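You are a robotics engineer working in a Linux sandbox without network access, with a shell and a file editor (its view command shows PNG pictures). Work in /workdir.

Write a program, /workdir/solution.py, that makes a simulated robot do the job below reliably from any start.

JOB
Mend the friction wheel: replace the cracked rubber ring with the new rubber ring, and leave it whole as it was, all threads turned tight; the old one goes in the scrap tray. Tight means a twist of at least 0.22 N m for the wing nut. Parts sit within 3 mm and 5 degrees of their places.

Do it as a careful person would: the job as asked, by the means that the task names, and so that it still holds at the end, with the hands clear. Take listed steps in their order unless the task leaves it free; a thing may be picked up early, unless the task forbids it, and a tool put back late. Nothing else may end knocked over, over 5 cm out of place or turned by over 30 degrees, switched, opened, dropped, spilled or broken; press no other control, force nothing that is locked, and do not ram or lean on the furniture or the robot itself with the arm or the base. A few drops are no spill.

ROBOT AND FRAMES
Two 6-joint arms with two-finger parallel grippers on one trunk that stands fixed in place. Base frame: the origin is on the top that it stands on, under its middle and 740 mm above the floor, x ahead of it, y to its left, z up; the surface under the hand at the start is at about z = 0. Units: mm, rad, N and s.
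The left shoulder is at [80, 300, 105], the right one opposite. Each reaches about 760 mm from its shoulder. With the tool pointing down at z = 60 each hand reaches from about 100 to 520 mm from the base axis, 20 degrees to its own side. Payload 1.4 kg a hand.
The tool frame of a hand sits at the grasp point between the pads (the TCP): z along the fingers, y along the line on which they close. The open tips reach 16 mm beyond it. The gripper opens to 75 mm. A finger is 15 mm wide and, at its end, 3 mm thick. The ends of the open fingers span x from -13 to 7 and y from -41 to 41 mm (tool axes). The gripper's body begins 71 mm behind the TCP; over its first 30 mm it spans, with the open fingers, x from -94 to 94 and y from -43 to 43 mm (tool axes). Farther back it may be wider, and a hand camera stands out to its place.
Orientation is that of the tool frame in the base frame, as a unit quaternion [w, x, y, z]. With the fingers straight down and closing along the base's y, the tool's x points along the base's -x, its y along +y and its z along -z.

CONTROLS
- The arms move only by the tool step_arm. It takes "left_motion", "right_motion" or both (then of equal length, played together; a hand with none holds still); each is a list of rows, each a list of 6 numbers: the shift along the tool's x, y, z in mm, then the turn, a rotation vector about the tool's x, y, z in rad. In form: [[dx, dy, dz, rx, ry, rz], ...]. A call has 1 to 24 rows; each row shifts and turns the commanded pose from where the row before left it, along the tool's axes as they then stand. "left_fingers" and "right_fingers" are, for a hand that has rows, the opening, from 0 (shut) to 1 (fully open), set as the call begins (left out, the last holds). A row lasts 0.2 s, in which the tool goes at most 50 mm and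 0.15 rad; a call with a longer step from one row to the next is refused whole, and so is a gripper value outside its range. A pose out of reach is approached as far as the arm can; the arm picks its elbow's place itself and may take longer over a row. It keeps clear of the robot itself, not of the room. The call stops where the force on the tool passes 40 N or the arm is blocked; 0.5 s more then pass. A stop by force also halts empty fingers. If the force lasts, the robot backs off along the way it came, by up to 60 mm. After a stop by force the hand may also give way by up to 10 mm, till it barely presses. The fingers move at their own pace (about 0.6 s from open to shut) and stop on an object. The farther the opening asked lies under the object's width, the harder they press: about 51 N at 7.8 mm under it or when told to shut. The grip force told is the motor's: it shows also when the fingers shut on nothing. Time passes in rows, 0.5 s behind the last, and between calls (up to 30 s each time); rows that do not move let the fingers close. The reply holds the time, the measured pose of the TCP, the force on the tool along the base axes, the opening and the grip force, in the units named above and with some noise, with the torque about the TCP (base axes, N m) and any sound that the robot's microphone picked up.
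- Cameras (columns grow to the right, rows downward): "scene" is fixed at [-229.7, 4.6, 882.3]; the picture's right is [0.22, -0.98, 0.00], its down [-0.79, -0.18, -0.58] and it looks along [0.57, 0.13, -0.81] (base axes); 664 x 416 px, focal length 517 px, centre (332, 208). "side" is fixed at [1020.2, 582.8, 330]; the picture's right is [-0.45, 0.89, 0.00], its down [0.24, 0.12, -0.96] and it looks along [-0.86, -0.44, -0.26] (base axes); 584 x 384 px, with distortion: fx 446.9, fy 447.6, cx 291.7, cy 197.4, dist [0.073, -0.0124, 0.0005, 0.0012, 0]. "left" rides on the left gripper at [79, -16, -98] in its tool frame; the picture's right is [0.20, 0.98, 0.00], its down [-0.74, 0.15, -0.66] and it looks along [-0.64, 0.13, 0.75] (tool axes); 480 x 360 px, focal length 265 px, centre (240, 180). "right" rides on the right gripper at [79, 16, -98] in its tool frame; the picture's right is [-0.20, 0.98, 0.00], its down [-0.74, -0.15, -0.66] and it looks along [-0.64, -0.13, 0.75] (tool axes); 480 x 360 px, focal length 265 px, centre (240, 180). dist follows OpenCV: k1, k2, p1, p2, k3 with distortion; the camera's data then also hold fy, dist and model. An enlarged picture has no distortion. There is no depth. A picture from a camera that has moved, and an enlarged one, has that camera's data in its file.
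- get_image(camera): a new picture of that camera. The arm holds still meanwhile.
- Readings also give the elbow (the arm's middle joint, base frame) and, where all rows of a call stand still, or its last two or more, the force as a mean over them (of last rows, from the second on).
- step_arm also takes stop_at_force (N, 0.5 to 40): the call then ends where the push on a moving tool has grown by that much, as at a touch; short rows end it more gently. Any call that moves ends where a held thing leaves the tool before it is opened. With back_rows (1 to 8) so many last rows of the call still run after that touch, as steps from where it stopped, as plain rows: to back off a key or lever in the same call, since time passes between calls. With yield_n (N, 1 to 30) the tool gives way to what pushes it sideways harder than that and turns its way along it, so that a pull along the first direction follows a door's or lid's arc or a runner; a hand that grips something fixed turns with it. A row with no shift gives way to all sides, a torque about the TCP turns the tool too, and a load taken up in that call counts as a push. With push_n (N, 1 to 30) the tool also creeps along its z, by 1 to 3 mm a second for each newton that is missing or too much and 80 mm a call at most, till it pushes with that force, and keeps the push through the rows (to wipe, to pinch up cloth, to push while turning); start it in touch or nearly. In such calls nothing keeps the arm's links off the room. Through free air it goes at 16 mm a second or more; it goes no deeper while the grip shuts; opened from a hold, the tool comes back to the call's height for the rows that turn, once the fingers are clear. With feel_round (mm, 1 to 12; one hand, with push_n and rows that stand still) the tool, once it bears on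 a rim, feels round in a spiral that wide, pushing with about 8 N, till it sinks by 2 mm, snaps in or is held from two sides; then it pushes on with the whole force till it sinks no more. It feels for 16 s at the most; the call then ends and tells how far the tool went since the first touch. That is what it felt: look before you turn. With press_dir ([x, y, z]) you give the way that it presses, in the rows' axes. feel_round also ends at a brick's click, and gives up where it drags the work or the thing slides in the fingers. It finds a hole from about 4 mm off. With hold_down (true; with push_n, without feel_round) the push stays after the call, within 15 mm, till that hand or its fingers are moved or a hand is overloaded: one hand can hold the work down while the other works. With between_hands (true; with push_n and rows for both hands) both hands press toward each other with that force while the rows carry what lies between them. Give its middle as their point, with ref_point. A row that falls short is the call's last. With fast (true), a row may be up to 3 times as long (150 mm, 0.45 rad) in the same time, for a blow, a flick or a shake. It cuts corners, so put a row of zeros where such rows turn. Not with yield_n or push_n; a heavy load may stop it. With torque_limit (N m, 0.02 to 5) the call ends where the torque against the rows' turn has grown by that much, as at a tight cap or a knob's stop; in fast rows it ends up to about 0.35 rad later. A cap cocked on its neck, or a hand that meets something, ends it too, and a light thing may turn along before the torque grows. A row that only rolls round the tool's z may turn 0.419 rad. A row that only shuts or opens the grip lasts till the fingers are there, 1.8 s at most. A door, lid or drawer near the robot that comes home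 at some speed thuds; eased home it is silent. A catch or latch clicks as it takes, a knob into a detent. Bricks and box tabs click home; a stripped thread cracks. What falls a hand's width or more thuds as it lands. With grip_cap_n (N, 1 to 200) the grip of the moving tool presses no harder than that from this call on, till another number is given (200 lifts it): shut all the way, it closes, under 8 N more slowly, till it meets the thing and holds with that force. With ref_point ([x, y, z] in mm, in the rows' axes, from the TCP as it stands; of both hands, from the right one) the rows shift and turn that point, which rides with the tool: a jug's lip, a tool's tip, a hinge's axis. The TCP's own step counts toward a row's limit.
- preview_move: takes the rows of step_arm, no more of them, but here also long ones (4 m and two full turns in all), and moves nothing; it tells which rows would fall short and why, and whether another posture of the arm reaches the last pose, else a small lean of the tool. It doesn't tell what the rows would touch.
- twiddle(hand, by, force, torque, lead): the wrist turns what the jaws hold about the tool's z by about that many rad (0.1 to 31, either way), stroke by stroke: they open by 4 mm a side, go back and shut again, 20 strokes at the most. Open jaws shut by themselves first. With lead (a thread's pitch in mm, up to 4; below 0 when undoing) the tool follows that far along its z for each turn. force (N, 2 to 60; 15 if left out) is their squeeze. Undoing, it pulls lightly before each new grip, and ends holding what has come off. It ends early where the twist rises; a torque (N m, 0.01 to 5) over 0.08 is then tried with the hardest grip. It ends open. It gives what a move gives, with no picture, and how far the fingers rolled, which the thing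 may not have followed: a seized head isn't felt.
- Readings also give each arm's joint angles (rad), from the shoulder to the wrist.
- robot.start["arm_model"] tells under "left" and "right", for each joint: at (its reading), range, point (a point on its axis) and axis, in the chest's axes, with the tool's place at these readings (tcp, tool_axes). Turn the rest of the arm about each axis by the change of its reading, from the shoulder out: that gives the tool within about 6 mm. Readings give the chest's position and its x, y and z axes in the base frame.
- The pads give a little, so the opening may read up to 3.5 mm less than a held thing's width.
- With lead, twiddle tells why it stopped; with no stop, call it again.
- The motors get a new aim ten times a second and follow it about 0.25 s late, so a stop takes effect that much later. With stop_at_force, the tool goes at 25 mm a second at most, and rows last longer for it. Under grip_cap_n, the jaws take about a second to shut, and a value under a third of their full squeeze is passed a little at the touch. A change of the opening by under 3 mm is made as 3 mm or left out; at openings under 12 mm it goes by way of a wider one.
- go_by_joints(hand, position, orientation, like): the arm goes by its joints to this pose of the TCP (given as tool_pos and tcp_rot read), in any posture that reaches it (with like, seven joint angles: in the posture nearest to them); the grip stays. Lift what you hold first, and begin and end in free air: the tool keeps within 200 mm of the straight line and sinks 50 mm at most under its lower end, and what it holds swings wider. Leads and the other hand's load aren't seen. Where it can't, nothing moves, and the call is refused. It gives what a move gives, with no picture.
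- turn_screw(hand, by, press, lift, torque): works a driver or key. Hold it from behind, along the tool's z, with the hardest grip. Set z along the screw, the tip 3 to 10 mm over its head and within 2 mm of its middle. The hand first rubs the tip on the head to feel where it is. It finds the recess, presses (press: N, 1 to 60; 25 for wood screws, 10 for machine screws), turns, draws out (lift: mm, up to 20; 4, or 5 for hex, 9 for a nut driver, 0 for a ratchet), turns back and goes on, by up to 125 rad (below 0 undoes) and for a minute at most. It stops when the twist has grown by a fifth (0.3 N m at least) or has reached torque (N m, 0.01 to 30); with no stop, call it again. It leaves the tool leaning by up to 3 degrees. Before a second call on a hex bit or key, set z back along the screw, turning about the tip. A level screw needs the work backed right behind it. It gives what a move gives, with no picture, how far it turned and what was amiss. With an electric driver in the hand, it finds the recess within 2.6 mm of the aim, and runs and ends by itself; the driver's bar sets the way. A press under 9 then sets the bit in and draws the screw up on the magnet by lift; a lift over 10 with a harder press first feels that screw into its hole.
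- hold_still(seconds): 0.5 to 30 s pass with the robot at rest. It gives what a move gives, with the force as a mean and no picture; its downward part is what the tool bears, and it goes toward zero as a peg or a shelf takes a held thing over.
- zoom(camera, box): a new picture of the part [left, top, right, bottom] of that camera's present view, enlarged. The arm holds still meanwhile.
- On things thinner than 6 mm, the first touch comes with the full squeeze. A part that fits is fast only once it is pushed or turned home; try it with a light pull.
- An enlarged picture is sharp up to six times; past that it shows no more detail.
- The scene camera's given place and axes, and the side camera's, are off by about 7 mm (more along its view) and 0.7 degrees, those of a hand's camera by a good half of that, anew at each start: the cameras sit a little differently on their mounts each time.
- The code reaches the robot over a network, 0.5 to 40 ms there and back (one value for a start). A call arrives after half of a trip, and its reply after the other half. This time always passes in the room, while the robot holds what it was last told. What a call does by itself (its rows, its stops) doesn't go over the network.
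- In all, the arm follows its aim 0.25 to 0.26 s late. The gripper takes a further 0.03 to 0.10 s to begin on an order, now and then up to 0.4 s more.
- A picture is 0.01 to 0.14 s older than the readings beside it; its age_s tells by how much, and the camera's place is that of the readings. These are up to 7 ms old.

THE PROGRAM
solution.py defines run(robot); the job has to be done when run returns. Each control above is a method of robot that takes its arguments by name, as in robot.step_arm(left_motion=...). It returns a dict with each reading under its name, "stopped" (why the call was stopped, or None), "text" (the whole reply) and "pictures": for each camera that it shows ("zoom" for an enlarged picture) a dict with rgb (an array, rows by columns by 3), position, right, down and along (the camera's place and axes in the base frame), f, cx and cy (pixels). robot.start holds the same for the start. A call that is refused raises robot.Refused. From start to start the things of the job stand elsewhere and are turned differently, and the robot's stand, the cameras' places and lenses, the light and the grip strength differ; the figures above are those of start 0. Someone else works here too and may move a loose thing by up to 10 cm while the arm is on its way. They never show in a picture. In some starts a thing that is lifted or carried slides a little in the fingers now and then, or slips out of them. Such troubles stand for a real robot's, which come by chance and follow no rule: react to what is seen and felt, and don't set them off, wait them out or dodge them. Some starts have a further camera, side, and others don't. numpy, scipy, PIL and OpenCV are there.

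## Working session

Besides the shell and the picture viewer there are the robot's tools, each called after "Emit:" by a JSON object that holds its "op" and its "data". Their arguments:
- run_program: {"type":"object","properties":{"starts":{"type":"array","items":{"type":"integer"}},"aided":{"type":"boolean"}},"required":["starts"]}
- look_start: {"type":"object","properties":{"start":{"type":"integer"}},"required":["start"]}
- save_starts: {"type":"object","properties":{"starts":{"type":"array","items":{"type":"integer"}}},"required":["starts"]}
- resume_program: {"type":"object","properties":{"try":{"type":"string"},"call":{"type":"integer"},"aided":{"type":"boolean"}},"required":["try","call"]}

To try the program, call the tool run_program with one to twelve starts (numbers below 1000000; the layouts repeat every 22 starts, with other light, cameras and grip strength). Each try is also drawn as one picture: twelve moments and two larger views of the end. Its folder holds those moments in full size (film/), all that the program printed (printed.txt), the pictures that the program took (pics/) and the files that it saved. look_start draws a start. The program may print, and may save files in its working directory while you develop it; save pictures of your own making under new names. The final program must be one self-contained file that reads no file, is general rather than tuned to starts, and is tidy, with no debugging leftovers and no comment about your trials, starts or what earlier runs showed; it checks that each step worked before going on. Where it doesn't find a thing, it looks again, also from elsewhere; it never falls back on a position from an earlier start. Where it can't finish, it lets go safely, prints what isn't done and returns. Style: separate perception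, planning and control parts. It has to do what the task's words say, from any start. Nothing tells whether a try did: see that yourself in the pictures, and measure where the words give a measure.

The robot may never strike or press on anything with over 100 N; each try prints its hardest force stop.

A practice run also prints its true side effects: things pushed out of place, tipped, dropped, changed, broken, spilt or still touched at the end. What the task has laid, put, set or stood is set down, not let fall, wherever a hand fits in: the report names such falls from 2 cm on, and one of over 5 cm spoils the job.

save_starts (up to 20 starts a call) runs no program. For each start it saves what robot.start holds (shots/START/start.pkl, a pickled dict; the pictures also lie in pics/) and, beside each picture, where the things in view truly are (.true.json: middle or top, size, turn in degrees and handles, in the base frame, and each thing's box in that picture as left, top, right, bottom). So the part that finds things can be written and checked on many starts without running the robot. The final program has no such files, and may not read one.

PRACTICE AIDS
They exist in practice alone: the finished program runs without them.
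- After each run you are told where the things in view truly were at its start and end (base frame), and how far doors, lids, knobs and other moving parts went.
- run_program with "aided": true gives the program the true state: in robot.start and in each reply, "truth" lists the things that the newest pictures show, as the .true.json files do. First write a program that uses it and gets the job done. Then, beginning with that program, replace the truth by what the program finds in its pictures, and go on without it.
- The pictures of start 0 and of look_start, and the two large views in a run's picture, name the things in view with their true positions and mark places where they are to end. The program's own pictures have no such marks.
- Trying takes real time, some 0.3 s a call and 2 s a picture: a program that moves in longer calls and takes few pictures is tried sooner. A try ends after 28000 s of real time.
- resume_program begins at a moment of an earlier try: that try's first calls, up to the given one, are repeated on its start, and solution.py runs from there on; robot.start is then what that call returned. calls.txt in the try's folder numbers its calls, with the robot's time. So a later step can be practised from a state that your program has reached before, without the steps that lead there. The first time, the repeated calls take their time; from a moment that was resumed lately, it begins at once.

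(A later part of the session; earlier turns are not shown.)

```bash
cd /workdir; cat src/p3.py
```

```text
# --------------------------------------------------------------------------------------
# Control: one arm with its camera
# --------------------------------------------------------------------------------------

TRAVEL_HEIGHT = 100.0
EMPTY_OPENING = 6.0


class Failed(Exception):
    """A step that could not be done."""


class Missed(Exception):
    """A step that went amiss and is worth another look and try."""


class Slipped(Missed):
    """A part has left the fingers at about this pose."""

    def __init__(self, name, pose):
        super().__init__(f"the {name} slipped out of the fingers")
        self.name, self.pose = name, pose


class Gone(Slipped):
    """A nut is no longer on its stud."""


class Link:
    """The robot and its latest readings."""

    def __init__(self, robot):
        self.robot, self.start, self.readings = robot, robot.start, robot.start

    def call(self, control, **arguments):
        reply = getattr(self.robot, control)(**arguments)
        DEBUG.log.append((control, arguments, reply))  # dev
        if "left_tool_pos" in reply:
            self.readings = reply
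        return reply


class Arm:
    """Poses here are the readings put right by what the hand's camera has seen.

    While the hand carries a thing, holds is its name and load is its pose in the tool's frame.
    The wrist meets its stop before the readings tell; spare_lean is the turn that is kept in hand for that.
    """

    def __init__(self, link, side):
        self.link, self.side = link, side
        start, first = link.start, link.start["pictures"][side]
        self.kinematics = Kinematics(start["arm_model"][side], frame(np.array(start["chest axes"]).T, start["chest position"]))
        self.balance = colour_balance(first["rgb"])
        self.lens = {key: first[key] for key in ("f", "cx", "cy", "right", "down", "along", "position")} | {"rgb": None}
        self.picture_size = np.array(first["rgb"].shape[1::-1])
        self.camera = invert(self.read_pose) @ Picture(first, self.balance).pose
        self.offsets, self.correction, self.spare_lean = np.zeros(6), np.eye(4), 0.05
        self.commanded = self.reached
        self.holds, self.load = None, np.eye(4)

    def reading(self, name):
        return self.link.readings[f"{self.side}_{name}"]

    @property
    def angles(self):
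        return np.array(self.reading("joint angles"))[JOINTS]

    @property
    def read_pose(self):
        w, x, y, z = self.reading("tcp_rot")
        return frame(Rotation.from_quat([x, y, z, w]).as_matrix(), self.reading("tool_pos"))

    @property
    def reached(self):
        return self.kinematics.inverse(self.read_pose, self.angles)

    @property
    def pose(self):
        return self.correction @ self.kinematics.forward(self.reached + self.offsets)

    @property
    def aim(self):
        return self.correction @ self.kinematics.forward(self.commanded + self.offsets)

    @property
    def position(self):
        return self.pose[:3, 3]

    @property
    def opening(self):
        return self.reading("opening")

    @property
    def twist(self):
        """The torque that resists a clockwise turn."""
        return self.reading("wrist_torque")[2]

    @property  # dev
    def force(self):  # dev
        return np.array(self.reading("contact_force"))  # dev

    def azimuth(self, point):
        return self.kinematics.azimuth(point)

    def look(self, about=None, size=0.0):
        """A picture of the hand's camera, enlarged to so many mm round a point if one is given."""
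        pose = self.pose
        if about is None:
            raw = self.link.call("get_image", camera=self.side)["pictures"][self.side]
        else:
            view = Picture(self.lens, self.balance, pose @ self.camera)
            share = np.clip(2 * view.focal * size / apply(invert(view.pose), about)[2] / self.picture_size[1], 1 / 6, 1)
            extent = share * self.picture_size / 2
            middle = np.clip(view.project(about), extent, self.picture_size - extent)
            box = [int(round(value)) for value in (*(middle - extent), *(middle + extent))]
            raw = self.link.call("zoom", camera=self.side, box=box)["pictures"]["zoom"]
        DEBUG.notes.append((len(DEBUG.log) - 1, pose @ self.camera, pose, self.opening, self.balance))  # dev
        return Picture(raw, self.balance, pose @ self.camera, gripper_hulls(pose, self.opening))

    def solve(self, target, angles=None, margin=0.01):
        """The angles to command for a pose, or None if it is out of reach."""
        kinematics = self.kinematics
        angles = kinematics.inverse(invert(self.correction) @ target, None if angles is None else angles + self.offsets)
        if angles is None or not kinematics.allows(angles - self.offsets, margin):
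            return None
        angles = angles - self.offsets
        strained = kinematics.inverse(kinematics.leaning(kinematics.forward(angles), -self.spare_lean), angles)
        return angles if kinematics.allows(strained, 0.0) else None

    def solve_leaning(self, target, angles):
        """As solve, but the tool may lean outwards as little as the reach asks."""
        for lean in np.r_[np.arange(0, 0.15, 0.015), np.arange(0.15, 0.8, 0.05)]:
            solved = self.solve(self.kinematics.leaning(target, lean), angles)
            if solved is not None:
                return solved
        raise Missed(f"the {self.side} arm can't reach {target[:3, 3].round()}")

    def follow(self, poses, opening=None, **options):
        """Plays one row a pose; returns why the robot stopped early, if it did."""
        rows, angles = [], self.commanded
        for pose in poses:
            previous, angles = angles, self.solve_leaning(pose, angles)
            rows += joint_rows(self.kinematics, previous, angles, options.get("fast"))
        if opening is not None:
            options[f"{self.side}_fingers"] = float(np.clip(opening / FULL_OPENING, 0, 1))
        stopped = None
        for first in range(0, len(rows), 24):
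            reply = self.link.call("step_arm", **{f"{self.side}_motion": rows[first:first + 24]}, **options)
            stopped = reply["stopped"] or ("out of reach" if "out of reach" in reply["text"] else None)
            if DEBUG.extra() and 'torque grew' not in (stopped or ''): DEBUG.p('TEXT', DEBUG.extra(), self.opening)  # dev
            if stopped:
                break
        self.commanded = self.reached if stopped else angles
        if self.holds and (self.opening < EMPTY_OPENING or "left the tool" in (stopped or "")):
            slip, self.holds = Slipped(self.holds, self.pose @ self.load), None
            DEBUG.p('SLIP', slip.name, DEBUG.desc(slip.pose), DEBUG.nut(self) if 'nut' in slip.name else DEBUG.truth(slip.name))  # dev
            raise slip
        return stopped

    def line(self, start, target, pace=30.0, swing=0.12):
        pivot = self.load[:3, 3] if self.holds else np.zeros(3)
        return straight_path(self.kinematics, start, target, pivot, pace, swing)

    def move(self, target, pace=30.0, rest=1, swing=0.12, **options):
        return self.follow(self.line(self.aim, target, pace, swing) + [target] * rest, **options)

    def trim(self, gain=0.6):
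        """In free air, takes the lag of the soft joints into the next command."""
        self.commanded = self.commanded + gain * (self.reached - self.commanded)

    def settle(self, target, tolerance=0.7, tries=4):
        gain = 0.8
        for _ in range(tries):
            before = self.position
            if np.linalg.norm(before - target[:3, 3]) < tolerance:
                return
            self.trim(gain)
            self.move(target, rest=0)
            gain = 1.5 if np.linalg.norm(self.position - before) < 0.4 else 0.8

    def rise(self, height=TRAVEL_HEIGHT):
        if self.position[2] < height - 5:
            self.move(shift(z=height - self.aim[2, 3]) @ self.aim, pace=15)
            self.trim()

    def travel(self, target, opening=None, roughly=False):
        """Goes up, across and down to a pose in free air; roughly, as far as the arm gets."""
        self.rise()
        above = shift(z=max(0, TRAVEL_HEIGHT - target[2, 3])) @ target
        poses = self.line(self.aim, above) + [above]
        if target[2, 3] < TRAVEL_HEIGHT:
            poses += self.line(above, target, 20) + [target]
        stopped = self.follow(poses, None if self.holds else opening)
        if stopped and not roughly:
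            raise Missed(f"the arm was held up: {stopped}")
        self.trim()

    def lower(self, target, beyond=20.0):
        """Goes down on a pose until something bears the tool; returns how far above the pose that was."""
        heights, aim = [self.position[2]], target
        for height in np.arange(self.aim[2, 3] - target[2, 3], -beyond, -3.5)[1:]:
            aim = shift(*at_height(target[:3, 3] - self.position, 0) / 2) @ aim
            self.move(shift(z=height) @ aim, rest=0)
            heights.append(self.position[2])
            if len(heights) > 3 and heights[-3] - heights[-1] < 1.5:
                break
        return heights[-1] - target[2, 3]

    def grasp(self, name, part, width, slack=3.5):
        """Shuts the fingers on a thing of about this width that lies at this pose."""
        opening = self.opening
        self.follow([self.aim] * 3, opening=0)
        if abs(self.opening - width) > slack:
            self.release(opening)
            raise Missed(f"the fingers didn't meet the {name}")
        self.holds, self.load = name, invert(self.pose) @ part

    def lift(self):
        """Raises the thing in the hand gently from where it lies, then up and level."""
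        self.move(shift(z=30) @ self.aim, pace=7, rest=0)
        held = self.aim @ self.load
        self.move(self.holding_at(flat(at_height(held[:3, 3], max(held[2, 3], TRAVEL_HEIGHT - GRIP_HEIGHT)), yaw_of(held))), pace=15)
        self.trim()

    def holding_at(self, pose):
        """The tool pose that puts the load at this pose."""
        return pose @ invert(self.load)

    def refit_load(self, fit, picture):
        seen = fit(picture, self.pose @ self.load)
        DEBUG.p('refit', None if seen is None else to_step(invert(self.pose @ self.load) @ seen) * [1, 1, 1, 57, 57, 57])  # dev
        if seen is not None:
            self.load = invert(self.pose) @ seen

    def release(self, opening):
        self.holds = None
        self.follow([self.aim] * 2, opening)
        self.commanded = self.reached

    def retreat(self):
        """Draws the hand back, high above its own side of the table."""
        self.travel(tool_down(self.kinematics.shoulder + [200, 0, 130], 0.0))
        self.travel(tool_down(self.kinematics.shoulder + [200, 0, 260], 0.0, 0.6))

    def calibrate_camera(self):
        """Finds where the camera sits on the hand from its view of the fingers."""
        for azimuth in np.array([0.0, 0.45, 0.9]) * -np.sign(self.kinematics.shoulder[1]):
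            self.travel(tool_down(self.kinematics.shoulder + 205 * direction(azimuth) + [0, 0, 120], azimuth), FULL_OPENING)
            picture = self.look(self.position, 42)
            picture.hulls = []
            fit = fit_outlines(picture, self.pose, finger_outlines(self.opening), [24, 14, 8, 4, 2], [6] * 3 + [0.002] * 3)
            DEBUG.p('camera', fit.support, fit.seen, (invert(fit.pose) @ picture.pose)[:3, 3])  # dev
            if fit.holds(0.6) and fit.support.min() >= 3:
                self.camera = invert(fit.pose) @ picture.pose
                return
        raise Failed(f"the {self.side} camera shows its fingers too poorly")

    def calibrate_joints(self, sightings, wheel):
        """Finds the joints' offsets that make all sightings show one level wheel; returns its pose."""
        camera = self.camera

        def unpack(x):
            place = flat(at_height(wheel[:3, 3], 0) + x[6:9] * [10, 10, 2], yaw_of(wheel) + x[9] * 0.1)
            return x[:6] * 0.05, place, frame(turn(x[10:] * 0.007), np.zeros(3)) @ camera

        def misfit(x):
            offsets, place, mount = unpack(x)
            errors = [to_step(invert(self.kinematics.forward(angles + offsets)) @ place @ invert(mount @ seen))
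                      for angles, seen in sightings]
            return np.r_[(np.array(errors) / [0.5, 0.5, 0.5, 0.004, 0.004, 0.004]).ravel(), x]

        result = least_squares(misfit, np.zeros(13), loss="soft_l1", f_scale=2.0)
        self.offsets, place, self.camera = unpack(result.x)
        drift = np.mean([self.kinematics.forward(angles) - self.kinematics.forward(angles + self.offsets) for angles, _ in sightings], 0)
        self.correction = shift(*drift[:2, 3], -place[2, 3])
        self.spare_lean = max(0.0, 0.55 * self.offsets[PITCH_JOINTS].sum())
        DEBUG.p('offsets', np.degrees(self.offsets), place[:3, 3], np.degrees(yaw_of(place)), 'rms', result.fun[:-13].reshape(-1, 6).std(0))  # dev
        return self.correction @ place


# --------------------------------------------------------------------------------------
# Control: turning a wing nut on its stud
# --------------------------------------------------------------------------------------

NUT_WIDTH, NUT_OPENING = 14.7, 30.0
ROLL_LIMIT = np.radians(110)
TIGHT_TWIST = 0.52


class Wrench:
    """Works a nut in half turns. Rolls count from the arm's azimuth, heights are those of the nut's underside."""

    def __init__(self, arm, name, stud, height):
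        self.arm, self.name, self.stud, self.height = arm, name, stud, height
        self.azimuth = arm.azimuth(stud)

    @property
    def roll(self):
        return wrap(heading_of(self.arm.aim) - self.azimuth)

    @property
    def nut(self):
        return flat(self.stud + [0, 0, self.height])

    def grip(self, roll, rise=0.0):
        """The fingers reach as low on the nut as the plate lets them."""
        return grip_from_above(self.nut, self.azimuth + roll, GRIP_HEIGHT + rise - min(self.height - NUT_SEAT, 2.5))

    def engage(self, near):
        """Looks how the wings stand and brings the open fingers down beside them, at a roll near this one."""
        arm = self.arm
        arm.release(NUT_OPENING)
        arm.travel(self.grip(near, 34))
        heights = []
        for _ in range(2):
            picture = arm.look(apply(self.nut, [0, 0, NUT_H]), 25)
            heights.append(nut_height(picture, self.stud))
            if heights[-1] is not None:
                self.height = np.clip(self.height, heights[-1] - self.stud[2] - 4, heights[-1] - self.stud[2] + 4)
            yaw = wing_yaw(picture, self.nut, "goldness")
            DEBUG.p('wings', np.degrees(yaw), heights[-1], DEBUG.nut(arm))  # dev
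            roll = near + wrap(yaw - self.azimuth - near, np.pi)
            arm.move(self.grip(roll, 27))
            arm.trim()
        if not any(heights):
            raise Gone(self.name, self.nut)
        arm.move(self.grip(roll), pace=8)
        arm.settle(self.grip(roll), 1.5)

    def regrip(self, roll):
        """Lets go, rolls over the wings and comes down beside them."""
        above, turned, down = self.grip(self.roll, 32), self.grip(roll, 32), self.grip(roll)
        poses = [self.arm.aim] * 2 + [above] * 2 + self.arm.line(above, turned, swing=0.4) + [turned, self.grip(roll, 12), down]
        self.arm.follow(poses, NUT_OPENING, fast=True)
        DEBUG.state(self.arm, 'regrip', down[:3, 3], quiet=True)  # dev
        if np.linalg.norm(self.arm.position - down[:3, 3]) > 6.5:
            raise Missed(f"the fingers came down on {self.name}")
        self.arm.trim()

    def stroke(self, roll, swing, pull=0.0, **options):
        """Shuts the fingers and turns, with a pull at the end if one is asked."""
        start = self.roll
        poses = [self.arm.aim] * 2 + self.arm.line(self.grip(start), self.grip(roll), swing=swing)
        stopped = self.arm.follow(poses + [self.grip(roll, pull)] * (2 if pull else 0), 0, fast=True, **options)
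        DEBUG.state(self.arm, 'stroke %.1f' % self.height, self.grip(0.0)[:3, 3], quiet=True)  # dev
        if abs(self.arm.opening - NUT_WIDTH) > 3.5:
            raise Missed(f"the fingers lost {self.name}")
        self.height = np.clip(self.height + PITCH * (self.roll - start) / (2 * np.pi), NUT_SEAT, STUD_TOP - 1.5)
        return stopped

    def comes_away(self, roll, swing):
        """Turns to a roll and pulls; returns whether the nut follows."""
        self.stroke(roll, swing, pull=16)
        if self.arm.position[2] < self.grip(roll, 5.5)[2, 3]:
            return False
        self.arm.move(self.grip(self.roll, 30))
        return self.arm.position[2] > self.grip(roll, 15)[2, 3]

    def undo(self):
        """Turns the nut until it comes away in the fingers. At the stud's end it may need no more than the pull."""
        self.engage(-0.3)
        free = (self.height > STUD_TOP - 4 and self.comes_away(self.roll, 0.14)) or self.comes_away(ROLL_LIMIT, 0.14)
        for _ in range(30):
            if free:
                self.arm.holds, self.arm.load = self.name, invert(self.grip(0.0)) @ facing(self.nut, self.azimuth)
                return
            self.regrip(-np.pi / 2)
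            free = self.comes_away(np.pi / 2, 0.38)
        raise Failed(f"{self.name} doesn't come off")

    def tighten(self):
        """From fingers beside the wings, turns the nut down until it is tight."""
        resisting = False
        for _ in range(80):
            if self.roll < (-ROLL_LIMIT if resisting else 0.05 - np.pi / 2):
                self.regrip(self.roll + np.pi)
            if resisting:
                self.stroke(self.roll - 0.06, 0.14)
                if self.arm.twist > TIGHT_TWIST:
                    return
                resisting = self.arm.twist > 0.18
            else:
                swing = 0.3 if self.height > NUT_SEAT + 1.5 else 0.14
                resisting = bool(self.stroke(-np.pi / 2, swing, torque_limit=0.22)) or self.arm.twist > 0.18
        raise Failed(f"{self.name} doesn't get tight")
```

```bash
cd /workdir; cat src/p0.py; cat dev/last.sh; cat dev/xm.py; cat dev/sm.sh
```

```text
"""Replaces the rubber ring of the friction wheel.

One arm undoes the three wing nuts, parks them and the clamp plate on the table, lays the
cracked ring in the scrap tray, seats the new ring, and puts the plate and the nuts back.
The other arm only helps to search, and fetches the new ring if that lies out of reach.

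Units are mm, rad, N and N m. A pose is a 4 x 4 matrix. The origin of a part lies in the
middle of its underside; that of the wheel lies on the table, with x towards a stud.
"""
import itertools
from collections import namedtuple
from contextlib import suppress
from copy import copy
from functools import cached_property, partial

import cv2
import numpy as np
from scipy.optimize import least_squares
from scipy.spatial.transform import Rotation

# --------------------------------------------------------------------------------------
# Dimensions
# --------------------------------------------------------------------------------------

DISC_R, DISC_TOP = 68.0, 30.0
STUD_ANGLES = np.arange(3) * 2 * np.pi / 3
STUDS = 45.0 * np.stack([np.cos(STUD_ANGLES), np.sin(STUD_ANGLES), np.zeros(3)], 1)
STUD_R, STUD_TOP, STUD_TOP_R, PITCH = 4.0, 58.5, 3.1, 1.25
STUD_HEAD = np.array([(STUD_R, 57.4), (STUD_TOP_R, STUD_TOP)])
RING_R, RING_WALL_R, RING_H = 76.0, 68.0, 16.0
RING_SECTION = np.array([(60, 0.7), (60.7, 0), (70, 0), (73.2, 1.6), (75.2, 4.5), (76, 8),
                         (75.2, 11.5), (73.2, 14.4), (70, 16), (60.7, 16), (60, 15.3)])
PLATE_SEAT = DISC_TOP + RING_H
PLATE_R, PLATE_H, PLATE_EDGE, HOLE_R = 68.0, 2.5, 1.5, 4.7
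HUB_R, HUB_BORE, HUB_TOP = 12.45, 9.3, 20.6
NUT_SEAT = PLATE_SEAT + PLATE_H
NUT_R, NUT_FOOT_R, NUT_BORE, NUT_H, WING_R = 6.7, 7.7, 4.4, 10.0, 18.0
WING = np.array([(6.5, 10.2), (11.2, 18), (14.8, 20), (17.7, 18.4), (WING_R, 13), (13.2, 4.9), (7, 3)])
WING_CREST = np.array([(8.5, 12.5), (10, 15), (11.5, 17.5), (13.2, 18.5), (15, 19.5), (16.2, 18.5)])
TRAY_HALF, TRAY_FLOOR, TRAY_RIM = 100.0, 4.0, 30.0
TRAY_SECTION = np.array([(95, 0), (TRAY_HALF, TRAY_RIM)])
TIP, FULL_OPENING = 16.0, 75.0


# --------------------------------------------------------------------------------------
# Geometry
# --------------------------------------------------------------------------------------

def frame(rotation, position):
    pose = np.eye(4)
    pose[:3, :3], pose[:3, 3] = rotation, position
    return pose


def apply(pose, points):
    return np.asarray(points, float) @ pose[:3, :3].T + pose[:3, 3]


def invert(pose):
    return frame(pose[:3, :3].T, -pose[:3, :3].T @ pose[:3, 3])


def turn(vector):
    return cv2.Rodrigues(np.asarray(vector, float))[0]


def from_step(step):
    return frame(turn(step[3:6]), step[:3])


def to_step(pose):
    return np.r_[pose[:3, 3], Rotation.from_matrix(pose[:3, :3]).as_rotvec()]


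def shift(x=0.0, y=0.0, z=0.0):
    return frame(np.eye(3), [x, y, z])


def spin(angle):
    return frame(turn([0, 0, angle]), [0, 0, 0])


def flat(position, yaw=0.0):
    return frame(turn([0, 0, yaw]), position)


def at_height(point, height):
    return np.array([point[0], point[1], height], float)


def facing(pose, yaw):
    """This pose turned about its own z to a yaw."""
    return pose @ spin(yaw - yaw_of(pose))


def tool_down(position, heading, lean=0.0):
    """A tool that points down, its camera facing the heading and its fingers leaning that way."""
    return frame(turn([0, 0, heading]) @ turn([0, -lean, 0]) @ np.diag([-1.0, 1.0, -1.0]), position)


def yaw_of(pose):
    return np.arctan2(pose[1, 0], pose[0, 0])


def tilt_of(pose):
    return np.arccos(np.clip(pose[2, 2], -1, 1))


def heading_of(tool):
    return np.arctan2(-tool[0, 1], tool[1, 1])


def wrap(angle, period=2 * np.pi):
    return (angle + period / 2) % period - period / 2


def direction(angle):
    return np.stack([np.cos(angle), np.sin(angle), np.zeros_like(angle)], -1)


def apart(first, second):
    """The level distance between points."""
    return np.linalg.norm(np.asarray(first)[..., :2] - np.asarray(second)[..., :2], axis=-1)


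def orthonormal(matrix):
    u, _, v = np.linalg.svd(matrix)
    return u @ v

F='s/\(\[[0-9]+, -?[0-9]+, 59\], -(135|45).0, 0\),? ?//g'
n=$(grep -n DROP runs/$1/out.txt | tail -${3:-1} | head -1 | cut -d: -f1); sed -n "$n,$((n+$2))p" runs/$1/out.txt | grep -v "stops so far: ., the hardest at 4. N'\]" | sed -E "$F"| cut -c1-175
# drops a nut again and again, by opening the fingers, on its way between table and stud
_off=Job.take_off_nut
_done=set()
def _trial(job,name):
    arm=job.arm;stud=job.studs[name]
    rng=np.random.default_rng(int(abs(arm.offsets.sum())*1e6)+len(DEBUG.log))
    job.attempt(lambda:job.pick_nut(name))
    arm.rise()
    target=arm.holding_at(flat(stud+[0,0,STUD_TOP+26],arm.azimuth(stud)+rng.uniform(-1.5,1.9)))
    poses=arm.line(arm.aim,target,5)
    poses=[p for p in poses if apart(p[:3,3],job.wheel[:3,3])<110]
    p=poses[int(rng.uniform(0,1)*len(poses))]
    arm.follow(arm.line(arm.aim,p))
    arm.holds=None;arm.follow([arm.aim]*4,26);arm.holds=name
    arm.look()
    DEBUG.p('DROP',name,'r %.0f'%apart(arm.position,job.wheel[:3,3]))
    def step():
        if arm.holds==name and arm.opening>24 and not _flag: _flag.append(1);arm.follow([arm.aim]*3,0)
        job.stand_nut(name)
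    _flag=[]
    job.attempt(step,5)
    DEBUG.p("RECOVERED",DEBUG.nut(arm))
def _steps(job):
    st=_st0(job)[:5]
    return st+[('drop %d'%k,partial(_trial,job,'nut 1')) for k in range(10)]
_st0=Job.steps;Job.steps=_steps
for d in runs/$1_start*; do echo "== $d: drops $(grep -c DROP $d/out.txt) recovered $(grep -c RECOVERED $d/out.txt) grips $(grep -c 'stray up' $d/out.txt) slips $(( $(grep -c SLIP $d/out.txt) - $(grep -c DROP $d/out.txt) ))"; grep -E "MISSED|FAILED|CRASH" $d/out.txt | grep -v "slipped out"| sed -E 's/\[[0-9]+ [0-9]+s\] *//g' | sort | uniq -c | cut -c1-100; done
```

```bash
cd /workdir; cat src/p1.py
```

```text
# --------------------------------------------------------------------------------------
# Perception: pictures
# --------------------------------------------------------------------------------------

TABLE_COLOUR = np.array([0.82, 1.0, 1.17])
FINGER_HULLS = (
    np.array([(6, 0, 16), (6, 2.5, 15), (-5, 0, 16), (-15.5, 0, 5), (-25, 0, -8), (6, 8.5, -14),
              (6, 11, -27), (12, 0, -27), (-38, 0, -30)]),
    np.array([(6, 11, -27), (12, 0, -27), (-38, 0, -30), (-55, 0, -68), (20, 0, -68), (20, 16, -70), (0, 40, -66)]))
PALM_HULL = np.array([(x, y, z) for x, z in ((-26, -66), (10, -90)) for y in (-110, 110)])


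def gripper_hulls(tool, opening):
    fingers = [(hull + [0, opening / 2, 0]) * [1, side, 1] for hull in FINGER_HULLS for side in (-1, 1)]
    return [apply(tool, hull) for hull in fingers + [PALM_HULL]]


def ring_hulls(pose, section=RING_SECTION):
    sections = [apply(pose @ spin(angle), np.insert(section, 1, 0, 1)) for angle in np.linspace(0, 2 * np.pi, 25)]
    return [np.r_[first, second] for first, second in zip(sections, sections[1:])]


def round_hull(centre, *levels):
    """The hull of circles round an upright axis, each given by radius and height."""
    return np.concatenate([radius * direction(np.arange(16) * np.pi / 8) + at_height(centre, height) for radius, height in levels])


def nut_hulls(pose):
    wings = [[(side * radius, y, height) for radius, height in WING for y in (-1.5, 1.5)] for side in (-1, 1)]
    return [apply(pose, hull) for hull in wings + [round_hull((0, 0), (NUT_FOOT_R, 0), (NUT_R, NUT_H))]]


def colour_balance(rgb):
    """Gains that take a camera's colour cast away, judged by the table, the bluest large thing."""
    pixels = cv2.GaussianBlur(rgb.astype(np.float32), (0, 0), 2)[::4, ::4].reshape(-1, 3)
    pixels = pixels[pixels[:, 2] > 80]
    blueness = (pixels[:, 2] - pixels[:, 0]) / (pixels[:, 2] + pixels[:, 0])
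    table = np.median(pixels[blueness > np.percentile(blueness, 80)], 0)
    return (TABLE_COLOUR * table[1] / table).astype(np.float32)


class Picture:
    """A picture with its camera's pose and the convex hulls that block its view.

    Its properties are maps of one feature each.
    """

    def __init__(self, raw, balance, pose=None, hulls=()):
        self.rgb, self.balance = raw["rgb"], balance
        self.focal = raw["f"]
        self.centre = np.array([raw["cx"], raw["cy"]]) - 0.5
        axes = orthonormal(np.stack([raw["right"], raw["down"], raw["along"]], 1))
        self.pose = frame(axes, raw["position"]) if pose is None else pose
        self.hulls = list(hulls)

    @property
    def eye(self):
        return self.pose[:3, 3]

    def past(self, hulls):
        """This picture with more hulls in its way."""
        other = copy(self)
        other.hulls = self.hulls + hulls
        vars(other).pop("hidden", None)
        return other

    def project(self, points):
        local = apply(invert(self.pose), points)
        return self.centre + self.focal * local[..., :2] / np.maximum(local[..., 2:], 1e-3)

    def sample(self, feature, pixels):
        """A feature at these pixels; NaN outside the picture."""
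        grid = np.clip(pixels, -9, 9000).astype(np.float32)
        values = cv2.remap(getattr(self, feature).astype(np.float32), grid.reshape(len(grid), -1, 2), None,
                           cv2.INTER_LINEAR, borderMode=cv2.BORDER_CONSTANT, borderValue=float("nan"))
        return values.reshape(grid.shape[:-1])

    def shows(self, mask, points):
        """Whether these points of the room appear within a mask and clear of the gripper."""
        pixels = self.project(points)
        return (self.sample(mask, pixels) > 0.5) & (self.sample("hidden", pixels) < 0.5)

    def sees(self, points):
        return self.sample("hidden", self.project(points)) < 0.5

    @cached_property
    def smooth(self):
        return cv2.GaussianBlur(self.rgb.astype(np.float32), (0, 0), 0.7) * self.balance

    @cached_property
    def value(self):
        return self.smooth.max(2) / 100

    @cached_property
    def brightness(self):
        return np.log(self.smooth.mean(2) + 10)

    @cached_property
    def goldness(self):
        return np.clip(self.smooth[..., :2].min(2) - self.smooth[..., 2], 0, None) / 100

    @cached_property
    def blueness(self):
        return (self.smooth[..., 2] - self.smooth[..., 0]) / (self.smooth[..., 2] + self.smooth[..., 0] + 10)

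    @cached_property
    def greyness(self):
        return np.clip(1 - np.maximum(self.blueness / 0.15, -self.blueness / 0.22), 0, 1) * ~self.black

    @cached_property
    def redness(self):
        return (self.smooth[..., 0] - self.smooth[..., 1:].max(2)) / (self.smooth[..., 0] + 20)

    @cached_property
    def unlike_brown(self):
        return self.brightness + 3 * np.abs(self.blueness + 0.07)

    @cached_property
    def gold(self):
        return (self.goldness * 100 / (self.smooth[..., :2].max(2) + 20) > 0.27) & ~self.red

    @cached_property
    def red(self):
        return self.redness > 0.35

    @cached_property
    def table_value(self):
        blue = (self.blueness > 0.11) & (self.value > 0.7)
        return np.median(self.value[blue]) if blue.mean() > 0.02 else 1.5

    @cached_property
    def table(self):
        return (self.blueness > 0.105) & (self.value > 0.55 * self.table_value) & (self.value < 1.6 * self.table_value)

    @cached_property
    def black(self):
        return (self.value < 0.5 * self.table_value) & (self.blueness < 0.09) & ~self.red

    @cached_property
    def brown(self):
        dull = (self.value > 0.42 * self.table_value) & (self.value < 1.25 * self.table_value)
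        return dull & (self.blueness < -0.02) & ~self.red & ~self.gold

    @cached_property
    def hidden(self):
        mask = np.zeros(self.rgb.shape[:2], np.uint8)
        for hull in self.hulls:
            cv2.fillConvexPoly(mask, cv2.convexHull(self.project(hull).round().astype(np.int32)), 1)
        size = 2 * int(1 + self.focal / 250) + 1
        return cv2.dilate(mask, np.ones((size, size), np.uint8))


# --------------------------------------------------------------------------------------
# Perception: fitting the outlines of a part to the edges in a picture
# --------------------------------------------------------------------------------------

# At an outline, the feature rises outwards (sign 1), falls (-1) or does either (0).
Outline = namedtuple("Outline", "points along outward feature sign threshold")
Edge = namedtuple("Edge", "feature sign threshold")


class Fit(namedtuple("Fit", "pose support seen")):
    """A part's pose and, for each outline, how many points met an edge and how many were in view."""

    def holds(self, share=0.5, least=30):
        return self.support.sum() >= max(least, share * self.seen.sum())


def circle(centre, radius, count, edge):
    outward = direction(np.arange(count) * 2 * np.pi / count)
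    return Outline(np.asarray(centre) + radius * outward, np.cross([0, 0, 1.0], outward), outward, *edge)


def segment(start, end, outward, count, edge):
    start, end = np.asarray(start, float), np.asarray(end, float)
    along = np.tile((end - start) / np.linalg.norm(end - start), (count, 1))
    return Outline(np.linspace(start, end, count), along, np.tile(np.asarray(outward, float), (count, 1)), *edge)


def silhouette(centre, section, eye, outer, count, edge):
    """The outer or inner silhouette, seen from the eye, of a round part with this (radius, height) section."""
    outline, eye = circle(centre, 0, count, edge), eye - centre
    angles = np.arctan2(section[:, 0] - (outline.outward @ eye)[:, None], eye[2] - section[:, 1])
    radii, heights = section[angles.argmax(1) if outer else angles.argmin(1)].T
    return outline._replace(points=outline.points + outline.outward * radii[:, None] + np.outer(heights, [0, 0, 1]))


def find_edges(picture, pose, outline, reach):
    """The strongest edge within so many pixels across each point of an outline."""
    at = picture.project(apply(pose, outline.points))
    tangent = picture.project(apply(pose, outline.points + 0.1 * outline.along)) - at
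    normal = tangent[:, ::-1] * [1, -1] / (np.linalg.norm(tangent, axis=1, keepdims=True) + 1e-9)
    outward = picture.project(apply(pose, outline.points + 0.1 * outline.outward)) - at
    normal *= np.sign((outward * normal).sum(1, keepdims=True))
    offsets = np.arange(-reach - 1, reach + 1.01, 0.5)
    profile = picture.sample(outline.feature, at[:, None] + offsets[:, None] * normal[:, None])
    slope = np.nan_to_num(profile[:, 4:] - profile[:, :-4])
    slope = slope * outline.sign if outline.sign else np.abs(slope)
    rows, best = np.arange(len(at)), slope.argmax(1)
    peak = np.clip(best, 1, slope.shape[1] - 2)
    before, top, after = (slope[rows, peak + k] for k in (-1, 0, 1))
    fraction = np.clip(0.25 * (before - after) / np.minimum(before - 2 * top + after, -1e-9), -0.5, 0.5)
    edges = at + (offsets[peak + 2] + fraction)[:, None] * normal
    visible = picture.sample("hidden", at) < 0.1
    found = visible & (best == peak) & (top > outline.threshold) & (picture.sample("hidden", edges) < 0.1)
    return visible, found, edges, normal


def fit_outlines(picture, pose, outlines, reaches, freedom):
    """Refines a pose; freedom is how far it may be off along and about its own axes."""
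    freedom, step = np.asarray(freedom, float), np.zeros(6)
    points = np.concatenate([outline.points for outline in outlines])

    def misfit(trial):
        return ((picture.project(apply(pose @ from_step(trial * freedom), points)) - edges) * normals).sum(1)

    for reach in reaches:
        matches = [find_edges(picture, pose @ from_step(step * freedom), outline, reach) for outline in outlines]
        visible, found, edges, normals = (np.concatenate(column) for column in zip(*matches))
        for scale in np.geomspace(reach / 2, max(0.4, reach / 8), 6):
            error = misfit(step)
            slopes = np.stack([(misfit(step + 1e-4 * unit) - error) / 1e-4 for unit in np.eye(6)], 1) * found[:, None]
            weighted = slopes.T / (scale ** 2 + error ** 2)
            step = step - np.linalg.solve(weighted @ slopes + np.eye(6), weighted @ error + step)
    starts = np.cumsum([0] + [len(outline.points) for outline in outlines[:-1]])
    close = found & (np.abs(misfit(step)) < 1.0)
    DEBUG.fit = (picture, pose @ from_step(step * freedom), outlines)  # dev
    return Fit(pose @ from_step(step * freedom), np.add.reduceat(close * 1, starts), np.add.reduceat(visible * 1, starts))


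def finger_outlines(opening):
    edges = [((4.2, 0, 16), (-3.3, 0, 16), (0, 0, 1)), ((-6.3, 0, 14.5), (-14.8, 0, 5.5), (-1, 0, 1)),
             ((-16.6, 0, 3), (-24.2, 0, -7.4), (-1, 0, 0.6)), ((5.8, 4.1, 8.8), (5.6, 8.2, -12.8), (0, 1, 0))]
    offset = np.array([0, opening / 2, 0])
    return [segment((start + offset) * mirror, (end + offset) * mirror, outward * mirror, 12, Edge("value", 1, 0.08))
            for start, end, outward in edges for mirror in np.array([(1, -1, 1), (1, 1, 1)])]


ANY_EDGE = Edge("brightness", 0, 0.08)
INTO_GOLD, OUT_OF_GOLD = Edge("goldness", 1, 0.15), Edge("goldness", -1, 0.15)


def plate_outlines(height=0.0):
    return [circle((0, 0, height + PLATE_EDGE), PLATE_R, 160, OUT_OF_GOLD),
            circle((0, 0, height + HUB_TOP), HUB_BORE, 48, ANY_EDGE),
            circle((0, 0, height + HUB_TOP), HUB_R, 48, ANY_EDGE)]


def hole_outlines(eye):
    section = np.array([(HOLE_R, 0), (HOLE_R, PLATE_H)])
    return [silhouette(stud, section, eye, False, 32, INTO_GOLD) for stud in STUDS]


def stud_outlines(studs=range(3)):
    return [circle(STUDS[k] + [0, 0, STUD_TOP], STUD_TOP_R, 24, ANY_EDGE) for k in studs]


def stud_head_outlines(stud, eye):
    """The flanks and the far side of a stud's head, against the plate."""
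    edge, away = Edge("blueness", -1, 0.08), direction(np.arctan2(*(stud - eye)[1::-1]))
    head = silhouette(stud, STUD_HEAD, eye, True, 48, edge)
    far = head.outward @ away > 0
    sides = np.outer([1, -1], np.cross(away, [0, 0, 1]))
    return [Outline(head.points[far], head.along[far], head.outward[far], *edge)] + [
        segment(at_height(stud + STUD_R * side, STUD_TOP - 5), at_height(stud + STUD_R * side, STUD_TOP - 1), side, 6, edge)
        for side in sides]


def wheel_outlines(nuts):
    """The wheel with its plate on and tight nuts on these studs."""
    return (plate_outlines(PLATE_SEAT) + stud_outlines(k for k in range(3) if k not in nuts)
            + [circle(STUDS[k] + [0, 0, NUT_SEAT + NUT_H], NUT_R, 32, INTO_GOLD) for k in nuts])


def ring_outlines(eye, mask):
    feature = "value" if mask == "black" else "unlike_brown"
    return [silhouette(np.zeros(3), RING_SECTION, eye, sign > 0, 120, Edge(feature, sign, 0.14)) for sign in (1, -1)]


# --------------------------------------------------------------------------------------
# Perception: finding the things
# --------------------------------------------------------------------------------------

CELL = 5.0
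GRID = np.stack(np.meshgrid(np.arange(0, 900, CELL), np.arange(-750, 750, CELL), [0.0], indexing="ij"), -1)[:, :, 0]
Spot = namedtuple("Spot", "pose score")


def from_above(picture, mask, height):
    """A mask as it lies on the table's grid, for things at this height."""
    points = GRID + [0, 0, height]
    steep = apart(points, picture.eye) < 3.5 * (picture.eye[2] - height)
    return picture.shows(mask, points) & steep


def spot_round(picture, height, bands, spokes=24):
    """The middle of the round thing that best shows each band's mask at that band's radius."""
    maps = {mask: from_above(picture, mask, height) for _, mask in bands}
    votes = np.zeros(GRID.shape[:2], np.float32)
    for way in direction(np.arange(spokes) * 2 * np.pi / spokes)[:, :2]:
        votes += np.all([np.roll(maps[mask], -np.round(radius * way / CELL).astype(int), (0, 1)) for radius, mask in bands], 0)
    votes = cv2.GaussianBlur(votes, (0, 0), 1.0) / spokes
    best = np.unravel_index(votes.argmax(), votes.shape)
    return Spot(flat(GRID[best]), votes[best])


def spot_wheel(picture):
    return spot_round(picture, PLATE_SEAT, [(28, "gold"), (60, "gold"), (90, "table")])


def spot_plate(picture):
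    return spot_round(picture, PLATE_H, [(28, "gold"), (60, "gold"), (78, "table")])


def spot_ring(picture, mask):
    return spot_round(picture, RING_H / 2, [(38, "table"), (RING_WALL_R, mask), (97, "table")])


def spot_tray(picture):
    """The square that holds the most red and the least bare table."""
    red, table = from_above(picture, "red", TRAY_RIM / 2), from_above(picture, "table", TRAY_RIM / 2)
    evidence = red.astype(np.float32) - table
    x, y = np.meshgrid(*[np.arange(-30, 31) * CELL] * 2, indexing="ij")
    best = Spot(None, -np.inf)
    for yaw in np.radians(np.arange(0, 90, 5)):
        extent = np.maximum(abs(x * np.cos(yaw) + y * np.sin(yaw)), abs(y * np.cos(yaw) - x * np.sin(yaw)))
        square = (extent < TRAY_HALF + CELL).astype(np.float32)
        scores = cv2.filter2D(evidence, -1, square / square.sum(), borderType=cv2.BORDER_CONSTANT)
        at = np.unravel_index(scores.argmax(), scores.shape)
        if scores[at] > best.score:
            best = Spot(flat(GRID[at], yaw), scores[at])
    return best


def stud_yaw(picture, pose, height):
    """The turn of a plate that lays its three studs, holes or nuts on what isn't gold."""
    marks = np.concatenate([circle(stud + [0, 0, height], radius, 12, ANY_EDGE).points for stud in STUDS for radius in (2, 4)])
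    yaws = np.radians(np.arange(120.0))
    points = np.array([apply(pose @ spin(yaw), marks) for yaw in yaws])
    hits = (picture.sees(points) & ~picture.shows("gold", points)).sum(1)
    return yaws[np.convolve(np.tile(hits, 3), np.ones(5), "same")[120:240].argmax()]


def best_guess(score, mean, spread, count=1200, rounds=10):
    """Narrows a cloud of guesses down to the one that scores best."""
    noise = np.random.default_rng(0).standard_normal((rounds, count, len(mean)))
    for scatter in noise:
        guesses = mean + spread * scatter
        best = guesses[np.argsort(score(guesses))[-count // 25:]]
        mean, spread = best.mean(0), 0.3 * np.asarray(spread) + best.std(0)
    return mean


def rough_round(picture, near, mask, inside, outside):
    """The pose, level or not, of a round part that shows a mask at some radii and not at others."""
    points = np.concatenate([circle(np.zeros(3), radius, 24, ANY_EDGE).points for radius in inside + outside])
    weights = np.repeat([1 / len(inside)] * len(inside) + [-0.7 / len(outside)] * len(outside), 24)

    def score(steps):
        turned = np.einsum("nij,pj->npi", Rotation.from_rotvec(steps[:, 3:]).as_matrix(), points)
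        return picture.shows(mask, turned + steps[:, None, :3]) @ weights - 10 * (steps[:, 3:] ** 2).sum(1)

    return from_step(best_guess(score, np.r_[at_height(near[:3, 3], 25), 0, 0, 0], [30, 30, 20, 0.2, 0.2, 0]))


def find_wheel(picture, near):
    """The whole wheel, nuts on."""
    outlines, freedom = wheel_outlines(range(3)), [10, 10, 10, 0.07, 0.07, 0.1]
    pose = fit_outlines(picture, near, outlines[:1], [28, 20, 12, 5], [12, 12, 10, 0.07, 0.07, 0]).pose
    pose = pose @ spin(stud_yaw(picture, pose, NUT_SEAT + NUT_H))
    pose = fit_outlines(picture, pose, outlines[:1] + outlines[3:], [10, 5], freedom).pose
    fit = fit_outlines(picture, pose, outlines, [3, 2], freedom)
    return fit.pose if fit.holds(0.55, 120) else None


def fit_plate(picture, pose, slack=4.0):
    """The plate keeps its yaw unless two of its holes show."""
    eye, freedom = apply(invert(pose), picture.eye), [slack] * 3 + [slack / 80] * 3
    rim = fit_outlines(picture, pose, plate_outlines()[:1], [4 * slack, 2 * slack, 4], freedom[:5] + [0]).pose
    turned = rim @ spin(wrap(stud_yaw(picture, rim, PLATE_EDGE), 2 * np.pi / 3))
    fit = fit_outlines(picture, turned, plate_outlines() + hole_outlines(eye), [4, 3, 2], freedom)
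    if not fit.holds(0.45, 100):
        return None
    return fit.pose if (fit.support[3:] > 8).sum() >= 2 else facing(fit.pose, yaw_of(pose))


def find_plate(picture, near):
    return fit_plate(picture, rough_round(picture, near, "gold", [30, 63], [73]))


def fit_ring(picture, pose, mask, slack=4.0):
    for reaches in ([3 * slack, 1.5 * slack], [4, 2]):
        outlines = ring_outlines(apply(invert(pose), picture.eye), mask)
        fit = fit_outlines(picture, pose, outlines, reaches, [slack] * 3 + [slack / 100] * 2 + [0])
        pose = fit.pose
    return pose if fit.holds(0.5, 60) else None


def find_ring(picture, near, mask):
    return fit_ring(picture, rough_round(picture, near, mask, [63, 73], [50, 86]) @ shift(z=-RING_H / 2), mask, 6.0)


def find_tray(picture, pose):
    for reaches in ([30, 15], [6, 3]):
        sides = silhouette(np.zeros(3), TRAY_SECTION, apply(invert(pose), picture.eye), True, 4, ANY_EDGE)
        outlines = [segment(middle - 80 * along, middle + 80 * along, outward, 30, Edge("redness", -1, 0.15))
                    for middle, along, outward in zip(*sides[:3])]
        fit = fit_outlines(picture, pose, outlines, reaches, [15, 15, 7, 0.015, 0.015, 0.09])
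        pose = fit.pose
    return pose if (fit.support >= 6).sum() >= 3 and fit.holds(0.6) else None


def wing_yaw(picture, nut, feature):
    """The turn of an upright nut that lays the crests of its wings on the least of a background's feature."""
    crests = np.array([(side * radius, y, height) for radius, height in WING_CREST for side in (-1, 1) for y in (-1, 0, 1)])
    yaws = np.radians(np.arange(0, 180, 3.0))
    points = np.array([apply(nut @ spin(yaw), crests) for yaw in yaws])
    values = picture.sample(feature, picture.project(points))
    background = np.nanmedian(values)
    evidence = np.where(picture.sees(points), background - values, 0).sum(1)
    return yaws[np.convolve(np.tile(evidence, 3), np.ones(3), "same")[60:120].argmax()]


def nut_outlines(outer=ANY_EDGE, inner=ANY_EDGE):
    """The edges of a nut's top face; its flanks mirror what is round it."""
    return [circle((0, 0, NUT_H), NUT_R, 60, outer), circle((0, 0, NUT_H), NUT_BORE, 40, inner)]


def patch(middle, extent, cell):
    steps = np.arange(-extent, extent + cell / 2, cell)
    return np.stack(np.meshgrid(steps, steps, [0.0], indexing="ij"), -1)[:, :, 0] + middle


def grey_at(picture, points):
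    return np.nan_to_num(picture.sample("greyness", picture.project(points))) * picture.sees(points)


def band_mean(image, inner, outer, cell):
    """For each cell of an image, the mean between two distances round it."""
    radius = apart(patch(np.zeros(3), cell * np.ceil(outer / cell), cell), [0, 0])
    band = ((radius >= inner) & (radius < outer)).astype(np.float32)
    return cv2.filter2D(image.astype(np.float32), -1, band / band.sum())


def spot_nut(picture, near, within):
    """The upright nut that shows best within so far of a place: a grey top round a bore."""
    points = patch(near + [0, 0, NUT_H], within + 12, 0.7)
    grey = grey_at(picture, points)
    scores = band_mean(grey, NUT_BORE + 0.5, NUT_R - 0.5, 0.7) - band_mean(grey, NUT_R + 1, NUT_R + 4, 0.7)
    scores *= (apart(points, near) < within) * band_mean(picture.sees(points), 0, NUT_R + 4, 0.7)
    best = np.unravel_index(scores.argmax(), scores.shape)
    return Spot(flat(at_height(points[best], near[2])), scores[best])


def find_nut(picture, near, within):
    """A nut standing on the table, with x along its wings."""
    spot = spot_nut(picture, near, within)
    if spot.score < 0.3:
        return None
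    outlines = nut_outlines(Edge("blueness", 1, 0.04), Edge("blueness", -1, 0.04))
    fit = fit_outlines(picture, spot.pose, outlines, [5, 3, 2], [2, 2, 1, 0, 0, 0])
    return fit.pose @ spin(wing_yaw(picture, fit.pose, "blueness")) if fit.holds(0.35, 25) else None


def nut_height(picture, stud):
    """How high the underside of the nut on a stud is; None if the stud is bare."""
    spot = spot_nut(picture, at_height(stud, (NUT_SEAT + STUD_TOP) / 2), 8)
    top = apply(spot.pose, [0, 0, NUT_H])
    drop = (picture.eye[2] - top[2]) * apart(picture.eye, stud) / apart(picture.eye, top)
    return picture.eye[2] - drop - NUT_H if spot.score > 0.54 else None


def spot_stray_nut(picture, near, within):
    """The lone grey patch that shows best within so far of a point of the ground."""
    points = patch(near + [0, 0, 8], within + 40, 2.0)
    grey, seen = grey_at(picture, points), band_mean(picture.sees(points), 26, 36, 2.0)
    scores = band_mean(grey, 0, 10, 2.0) + band_mean(grey, 0, 20, 2.0) - 4 * band_mean(grey, 26, 36, 2.0) / (seen + 0.01)
    scores *= (apart(points, near) < within) & (seen > 0.2)
    best = np.unravel_index(scores.argmax(), scores.shape)
    return Spot(flat(at_height(points[best], near[2])), scores[best])


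def grounded(nut):
    """A nut's pose, moved up or down till it touches the table."""
    return shift(z=-np.concatenate(nut_hulls(nut))[:, 2].min()) @ nut


# A nut comes to rest upright, on its flank, on the tips of its wings, or upside down.
NUT_RESTS = [grounded(from_step([0, 0, 0, tilt, 0, 0]) @ shift(z=-NUT_H)) for tilt in np.radians([0, 99, 119, 180])]


def nut_image(pose, eye, cell):
    """Where on the ground a nut looks grey from an eye; a standing one does so only with the faces that look up."""
    size, hulls, shades = int(35 / cell), nut_hulls(pose), [1, 1, 1]
    if abs(pose[2, 2]) > 0.99:
        outer, height, edge = (NUT_R, NUT_H, slice(0, 8)) if pose[2, 2] > 0 else (NUT_FOOT_R, 0, slice(8, None))
        face, bore = (apply(pose, round_hull((0, 0), (radius, height))) for radius in (outer, NUT_BORE))
        hulls, shades = hulls + [face, bore, hulls[0][edge], hulls[1][edge]], [0.25, 0.25, 0.25, 1, 0.25, 1, 1]
    image = np.zeros((2 * size + 1, 2 * size + 1), np.float32)
    for hull, shade in zip(hulls, shades):
        ground = hull + (hull - eye) * hull[:, 2:] / (eye[2] - hull[:, 2:])
        cv2.fillConvexPoly(image, cv2.convexHull((ground[:, 1::-1] / cell + size).round().astype(np.int32)), shade)
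    return image


def match_nut(picture, ground, cell=0.7):
    """The resting nut near a point of the ground that is most like what is grey there."""
    points, places = patch(ground, 35 + 14, cell), patch(ground, 14, cell)
    seen, grey = picture.sees(points).astype(np.float32), grey_at(picture, points).astype(np.float32)
    best = Spot(None, -np.inf)
    for pose in [spin(yaw) @ rest for rest in NUT_RESTS for yaw in np.radians(np.arange(0, 360, 5))]:
        image = nut_image(pose, picture.eye - ground, cell)
        overlap, weight = cv2.matchTemplate(grey, image, cv2.TM_CCORR), cv2.matchTemplate(seen, image ** 2, cv2.TM_CCORR)
        scores = overlap / np.sqrt(np.maximum(weight, 0.7 * np.sum(image ** 2)))
        at = np.unravel_index(scores.argmax(), scores.shape)
        if scores[at] > best.score:
            best = Spot(shift(*places[at]) @ pose, scores[at])
    return best._replace(score=best.score / (np.linalg.norm(grey[apart(points, best.pose[:3, 3]) < 30]) + 1))


def fit_held_nut(picture, pose):
    """A nut between the fingers, which fix its place along y."""
    pose = fit_outlines(picture, pose, nut_outlines(), [30, 15, 6], [3, 0.3, 2, 0, 0, 0]).pose
    fit = fit_outlines(picture, pose, nut_outlines(), [5, 2], [2, 0.3, 2, 0, 0.05, 0])
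    return fit.pose if fit.holds(0.45, 30) else None


def fit_stud(picture, stud):
    """The place of a bare stud that stands out of the plate."""
    outlines = stud_head_outlines(np.zeros(3), picture.eye - stud)
    fit = fit_outlines(picture, flat(stud), outlines, [picture.focal / 50, picture.focal / 150 + 1, 2], [2, 2, 0, 0, 0, 0])
    return fit.pose[:3, 3] if fit.holds(0.55, 20) else None


# For each large thing: how it is spotted from afar, and how and from what height its pose is found.
Finder = namedtuple("Finder", "spot find height", defaults=[220.0])
RING_MASKS = {"old ring": "brown", "new ring": "black"}
FINDERS = {"wheel": Finder(spot_wheel, find_wheel), "plate": Finder(spot_plate, find_plate), "tray": Finder(spot_tray, find_tray, 300.0),
           **{name: Finder(partial(spot_ring, mask=mask), partial(find_ring, mask=mask)) for name, mask in RING_MASKS.items()}}
```

```bash
cd /workdir; sh dev/sm.sh 028; bash dev/last.sh 028_start13 200
```

```text
== runs/028_start0: drops 4 recovered 3 grips 3 slips 0
      1 FAILED nut 1 is nowhere to be seen
      2 MISSED the fingers didn't meet the nut 1
== runs/028_start1: drops 1 recovered 1 grips 2 slips 1
      1 FAILED nut 1 is nowhere to be seen
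      1 MISSED nut 1 isn't where it was
== runs/028_start11: drops 4 recovered 3 grips 4 slips 0
      1 FAILED nut 1 is nowhere to be seen
      3 MISSED the fingers didn't meet the nut 1
== runs/028_start13: drops 5 recovered 4 grips 5 slips 0
      1 FAILED the nut 1 didn't come to rest on the table
      5 MISSED the fingers didn't meet the nut 1
      4 MISSED the nut 1 didn't come to rest on the table
== runs/028_start2: drops 8 recovered 7 grips 8 slips 0
      1 FAILED the arm was held up: out of reach
     10 MISSED the arm was held up: out of reach
      1 MISSED the fingers lost nut 1
== runs/028_start20: drops 4 recovered 3 grips 2 slips 0
      1 FAILED the fingers don't get at nut 1
      4 MISSED the fingers don't get at nut 1
== runs/028_start21: drops 10 recovered 10 grips 10 slips 1
      1 MISSED the fingers don't get at nut 1
== runs/028_start3: drops 10 recovered 10 grips 16 slips 0
== runs/028_start4: drops 8 recovered 7 grips 27 slips 3
      1 FAILED nut 1 doesn't come to stand
      4 MISSED nut 1 doesn't come to stand
== runs/028_start5: drops 6 recovered 5 grips 31 slips 0
      1 FAILED nut 1 doesn't come to stand
      4 MISSED nut 1 doesn't come to stand
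== runs/028_start7: drops 3 recovered 2 grips 2 slips 0
      1 FAILED the fingers didn't meet the nut 1
      4 MISSED the fingers didn't meet the nut 1
== runs/028_start8: drops 5 recovered 4 grips 16 slips 1
      1 FAILED nut 1 is nowhere to be seen
      1 MISSED nut 1 doesn't come to stand
      1 MISSED the fingers didn't meet the nut 1
      1 MISSED the fingers don't get at nut 1
[376 519s] DROP nut 1 r 60
[377 520s] SLIP nut 1 [352.5 172.6  82.7] yaw -89 tilt 0.6 
[377 520s] MISSED the nut 1 slipped out of the fingers
[380 524s] wings 147.0 None 
[382 525s] wings 156.0 None 
[386 527s] search nut 1 0.68 0.80 [330.2 213.9  20. ] yaw 125 tilt 180.0 [([341, 227, 9], -77.0, 138)]
[406 552s] stray 0.71 [ 0.  -3.5] lean 0.00 room 3 gap 12.4  o 46.0 F [-0.7  1.7 11.7] T -0.04 p [332.2 209.8  28.4] h 83 ([342, 227, 6], -77.0, 119)
[430 578s] stray 0.79 [8.1 0.2] lean -0.75 room 6 gap -1.5  o 35.4 F [-10.3   3.5  14.4] T 0.19 p [338.1 213.2  14.3] h -22 ([342, 227, 6], -77.0, 119)
[433 583s] stray up  o 13.2 F [-0.2  0.  -0.1] T -0.02 p [339.2 213.7  98.3] h -23 ([340, 234, 90], -66.0, 106)
[443 594s] set down nut 1 gap 3.2  o 13.2 F [ 0.  -4.2  9. ] T -0.03 p [333.1 349.6  25.4] h 36 ([324, 358, 24], 10.0, 124)
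[448 600s] search nut 1 0.75 0.82 [316.4 335.3  11. ] yaw -160 tilt 119.0 [([315, 357, 6], 23.0, 119)]
[464 622s] stray 0.82 [-0.8 -3.7] lean -0.60 room 20 gap 21.5  o 48.0 F [-2.5 -0.1  5.3] T 0.08 p [310.  348.2  37.6] h 99 ([315, 357, 6], 23.0, 119)
[487 649s] stray 0.91 [1.3 1.9] lean 0.00 room 24 gap -1.4  o 48.0 F [-0.1 -1.3  7.4] T 0.0 p [312.8 350.3  14.6] h -81 ([315, 357, 6], 23.0, 119)
[490 653s] stray up  o 34.8 F [ 1.9  0.3 -0.4] T 0.02 p [313.6 351.   96.4] h -81 ([316, 358, 88], 23.0, 118)
[494 658s] set down nut 1 gap 23.0  o 34.8 F [-1.4 -0.6  9.8] T -0.06 p [340.3 381.5  39.1] h -77 ([344, 389, 32], 31.0, 118)
[494 658s] MISSED the nut 1 didn't come to rest on the table
[499 664s] set down nut 1 gap 23.0  o 34.8 F [-0.4 -2.3 12.6] T -0.05 p [341.6 382.1  39.2] h -77 ([346, 389, 32], 32.0, 119)
[499 664s] MISSED the nut 1 didn't come to rest on the table
[504 670s] set down nut 1 gap 22.8  o 34.8 F [-0.9 -3.1 12.1] T -0.02 p [341.6 382.1  38.9] h -77 ([345, 390, 32], 31.0, 118)
[504 670s] MISSED the nut 1 didn't come to rest on the table
[509 676s] set down nut 1 gap 22.7  o 34.8 F [-0.5 -2.8 11.9] T -0.03 p [341.7 382.2  38.9] h -77 ([345, 390, 32], 31.0, 119)
[509 676s] MISSED the nut 1 didn't come to rest on the table
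[509 676s] FAILED the nut 1 didn't come to rest on the table
[519 691s] real 900.7506332397461
```

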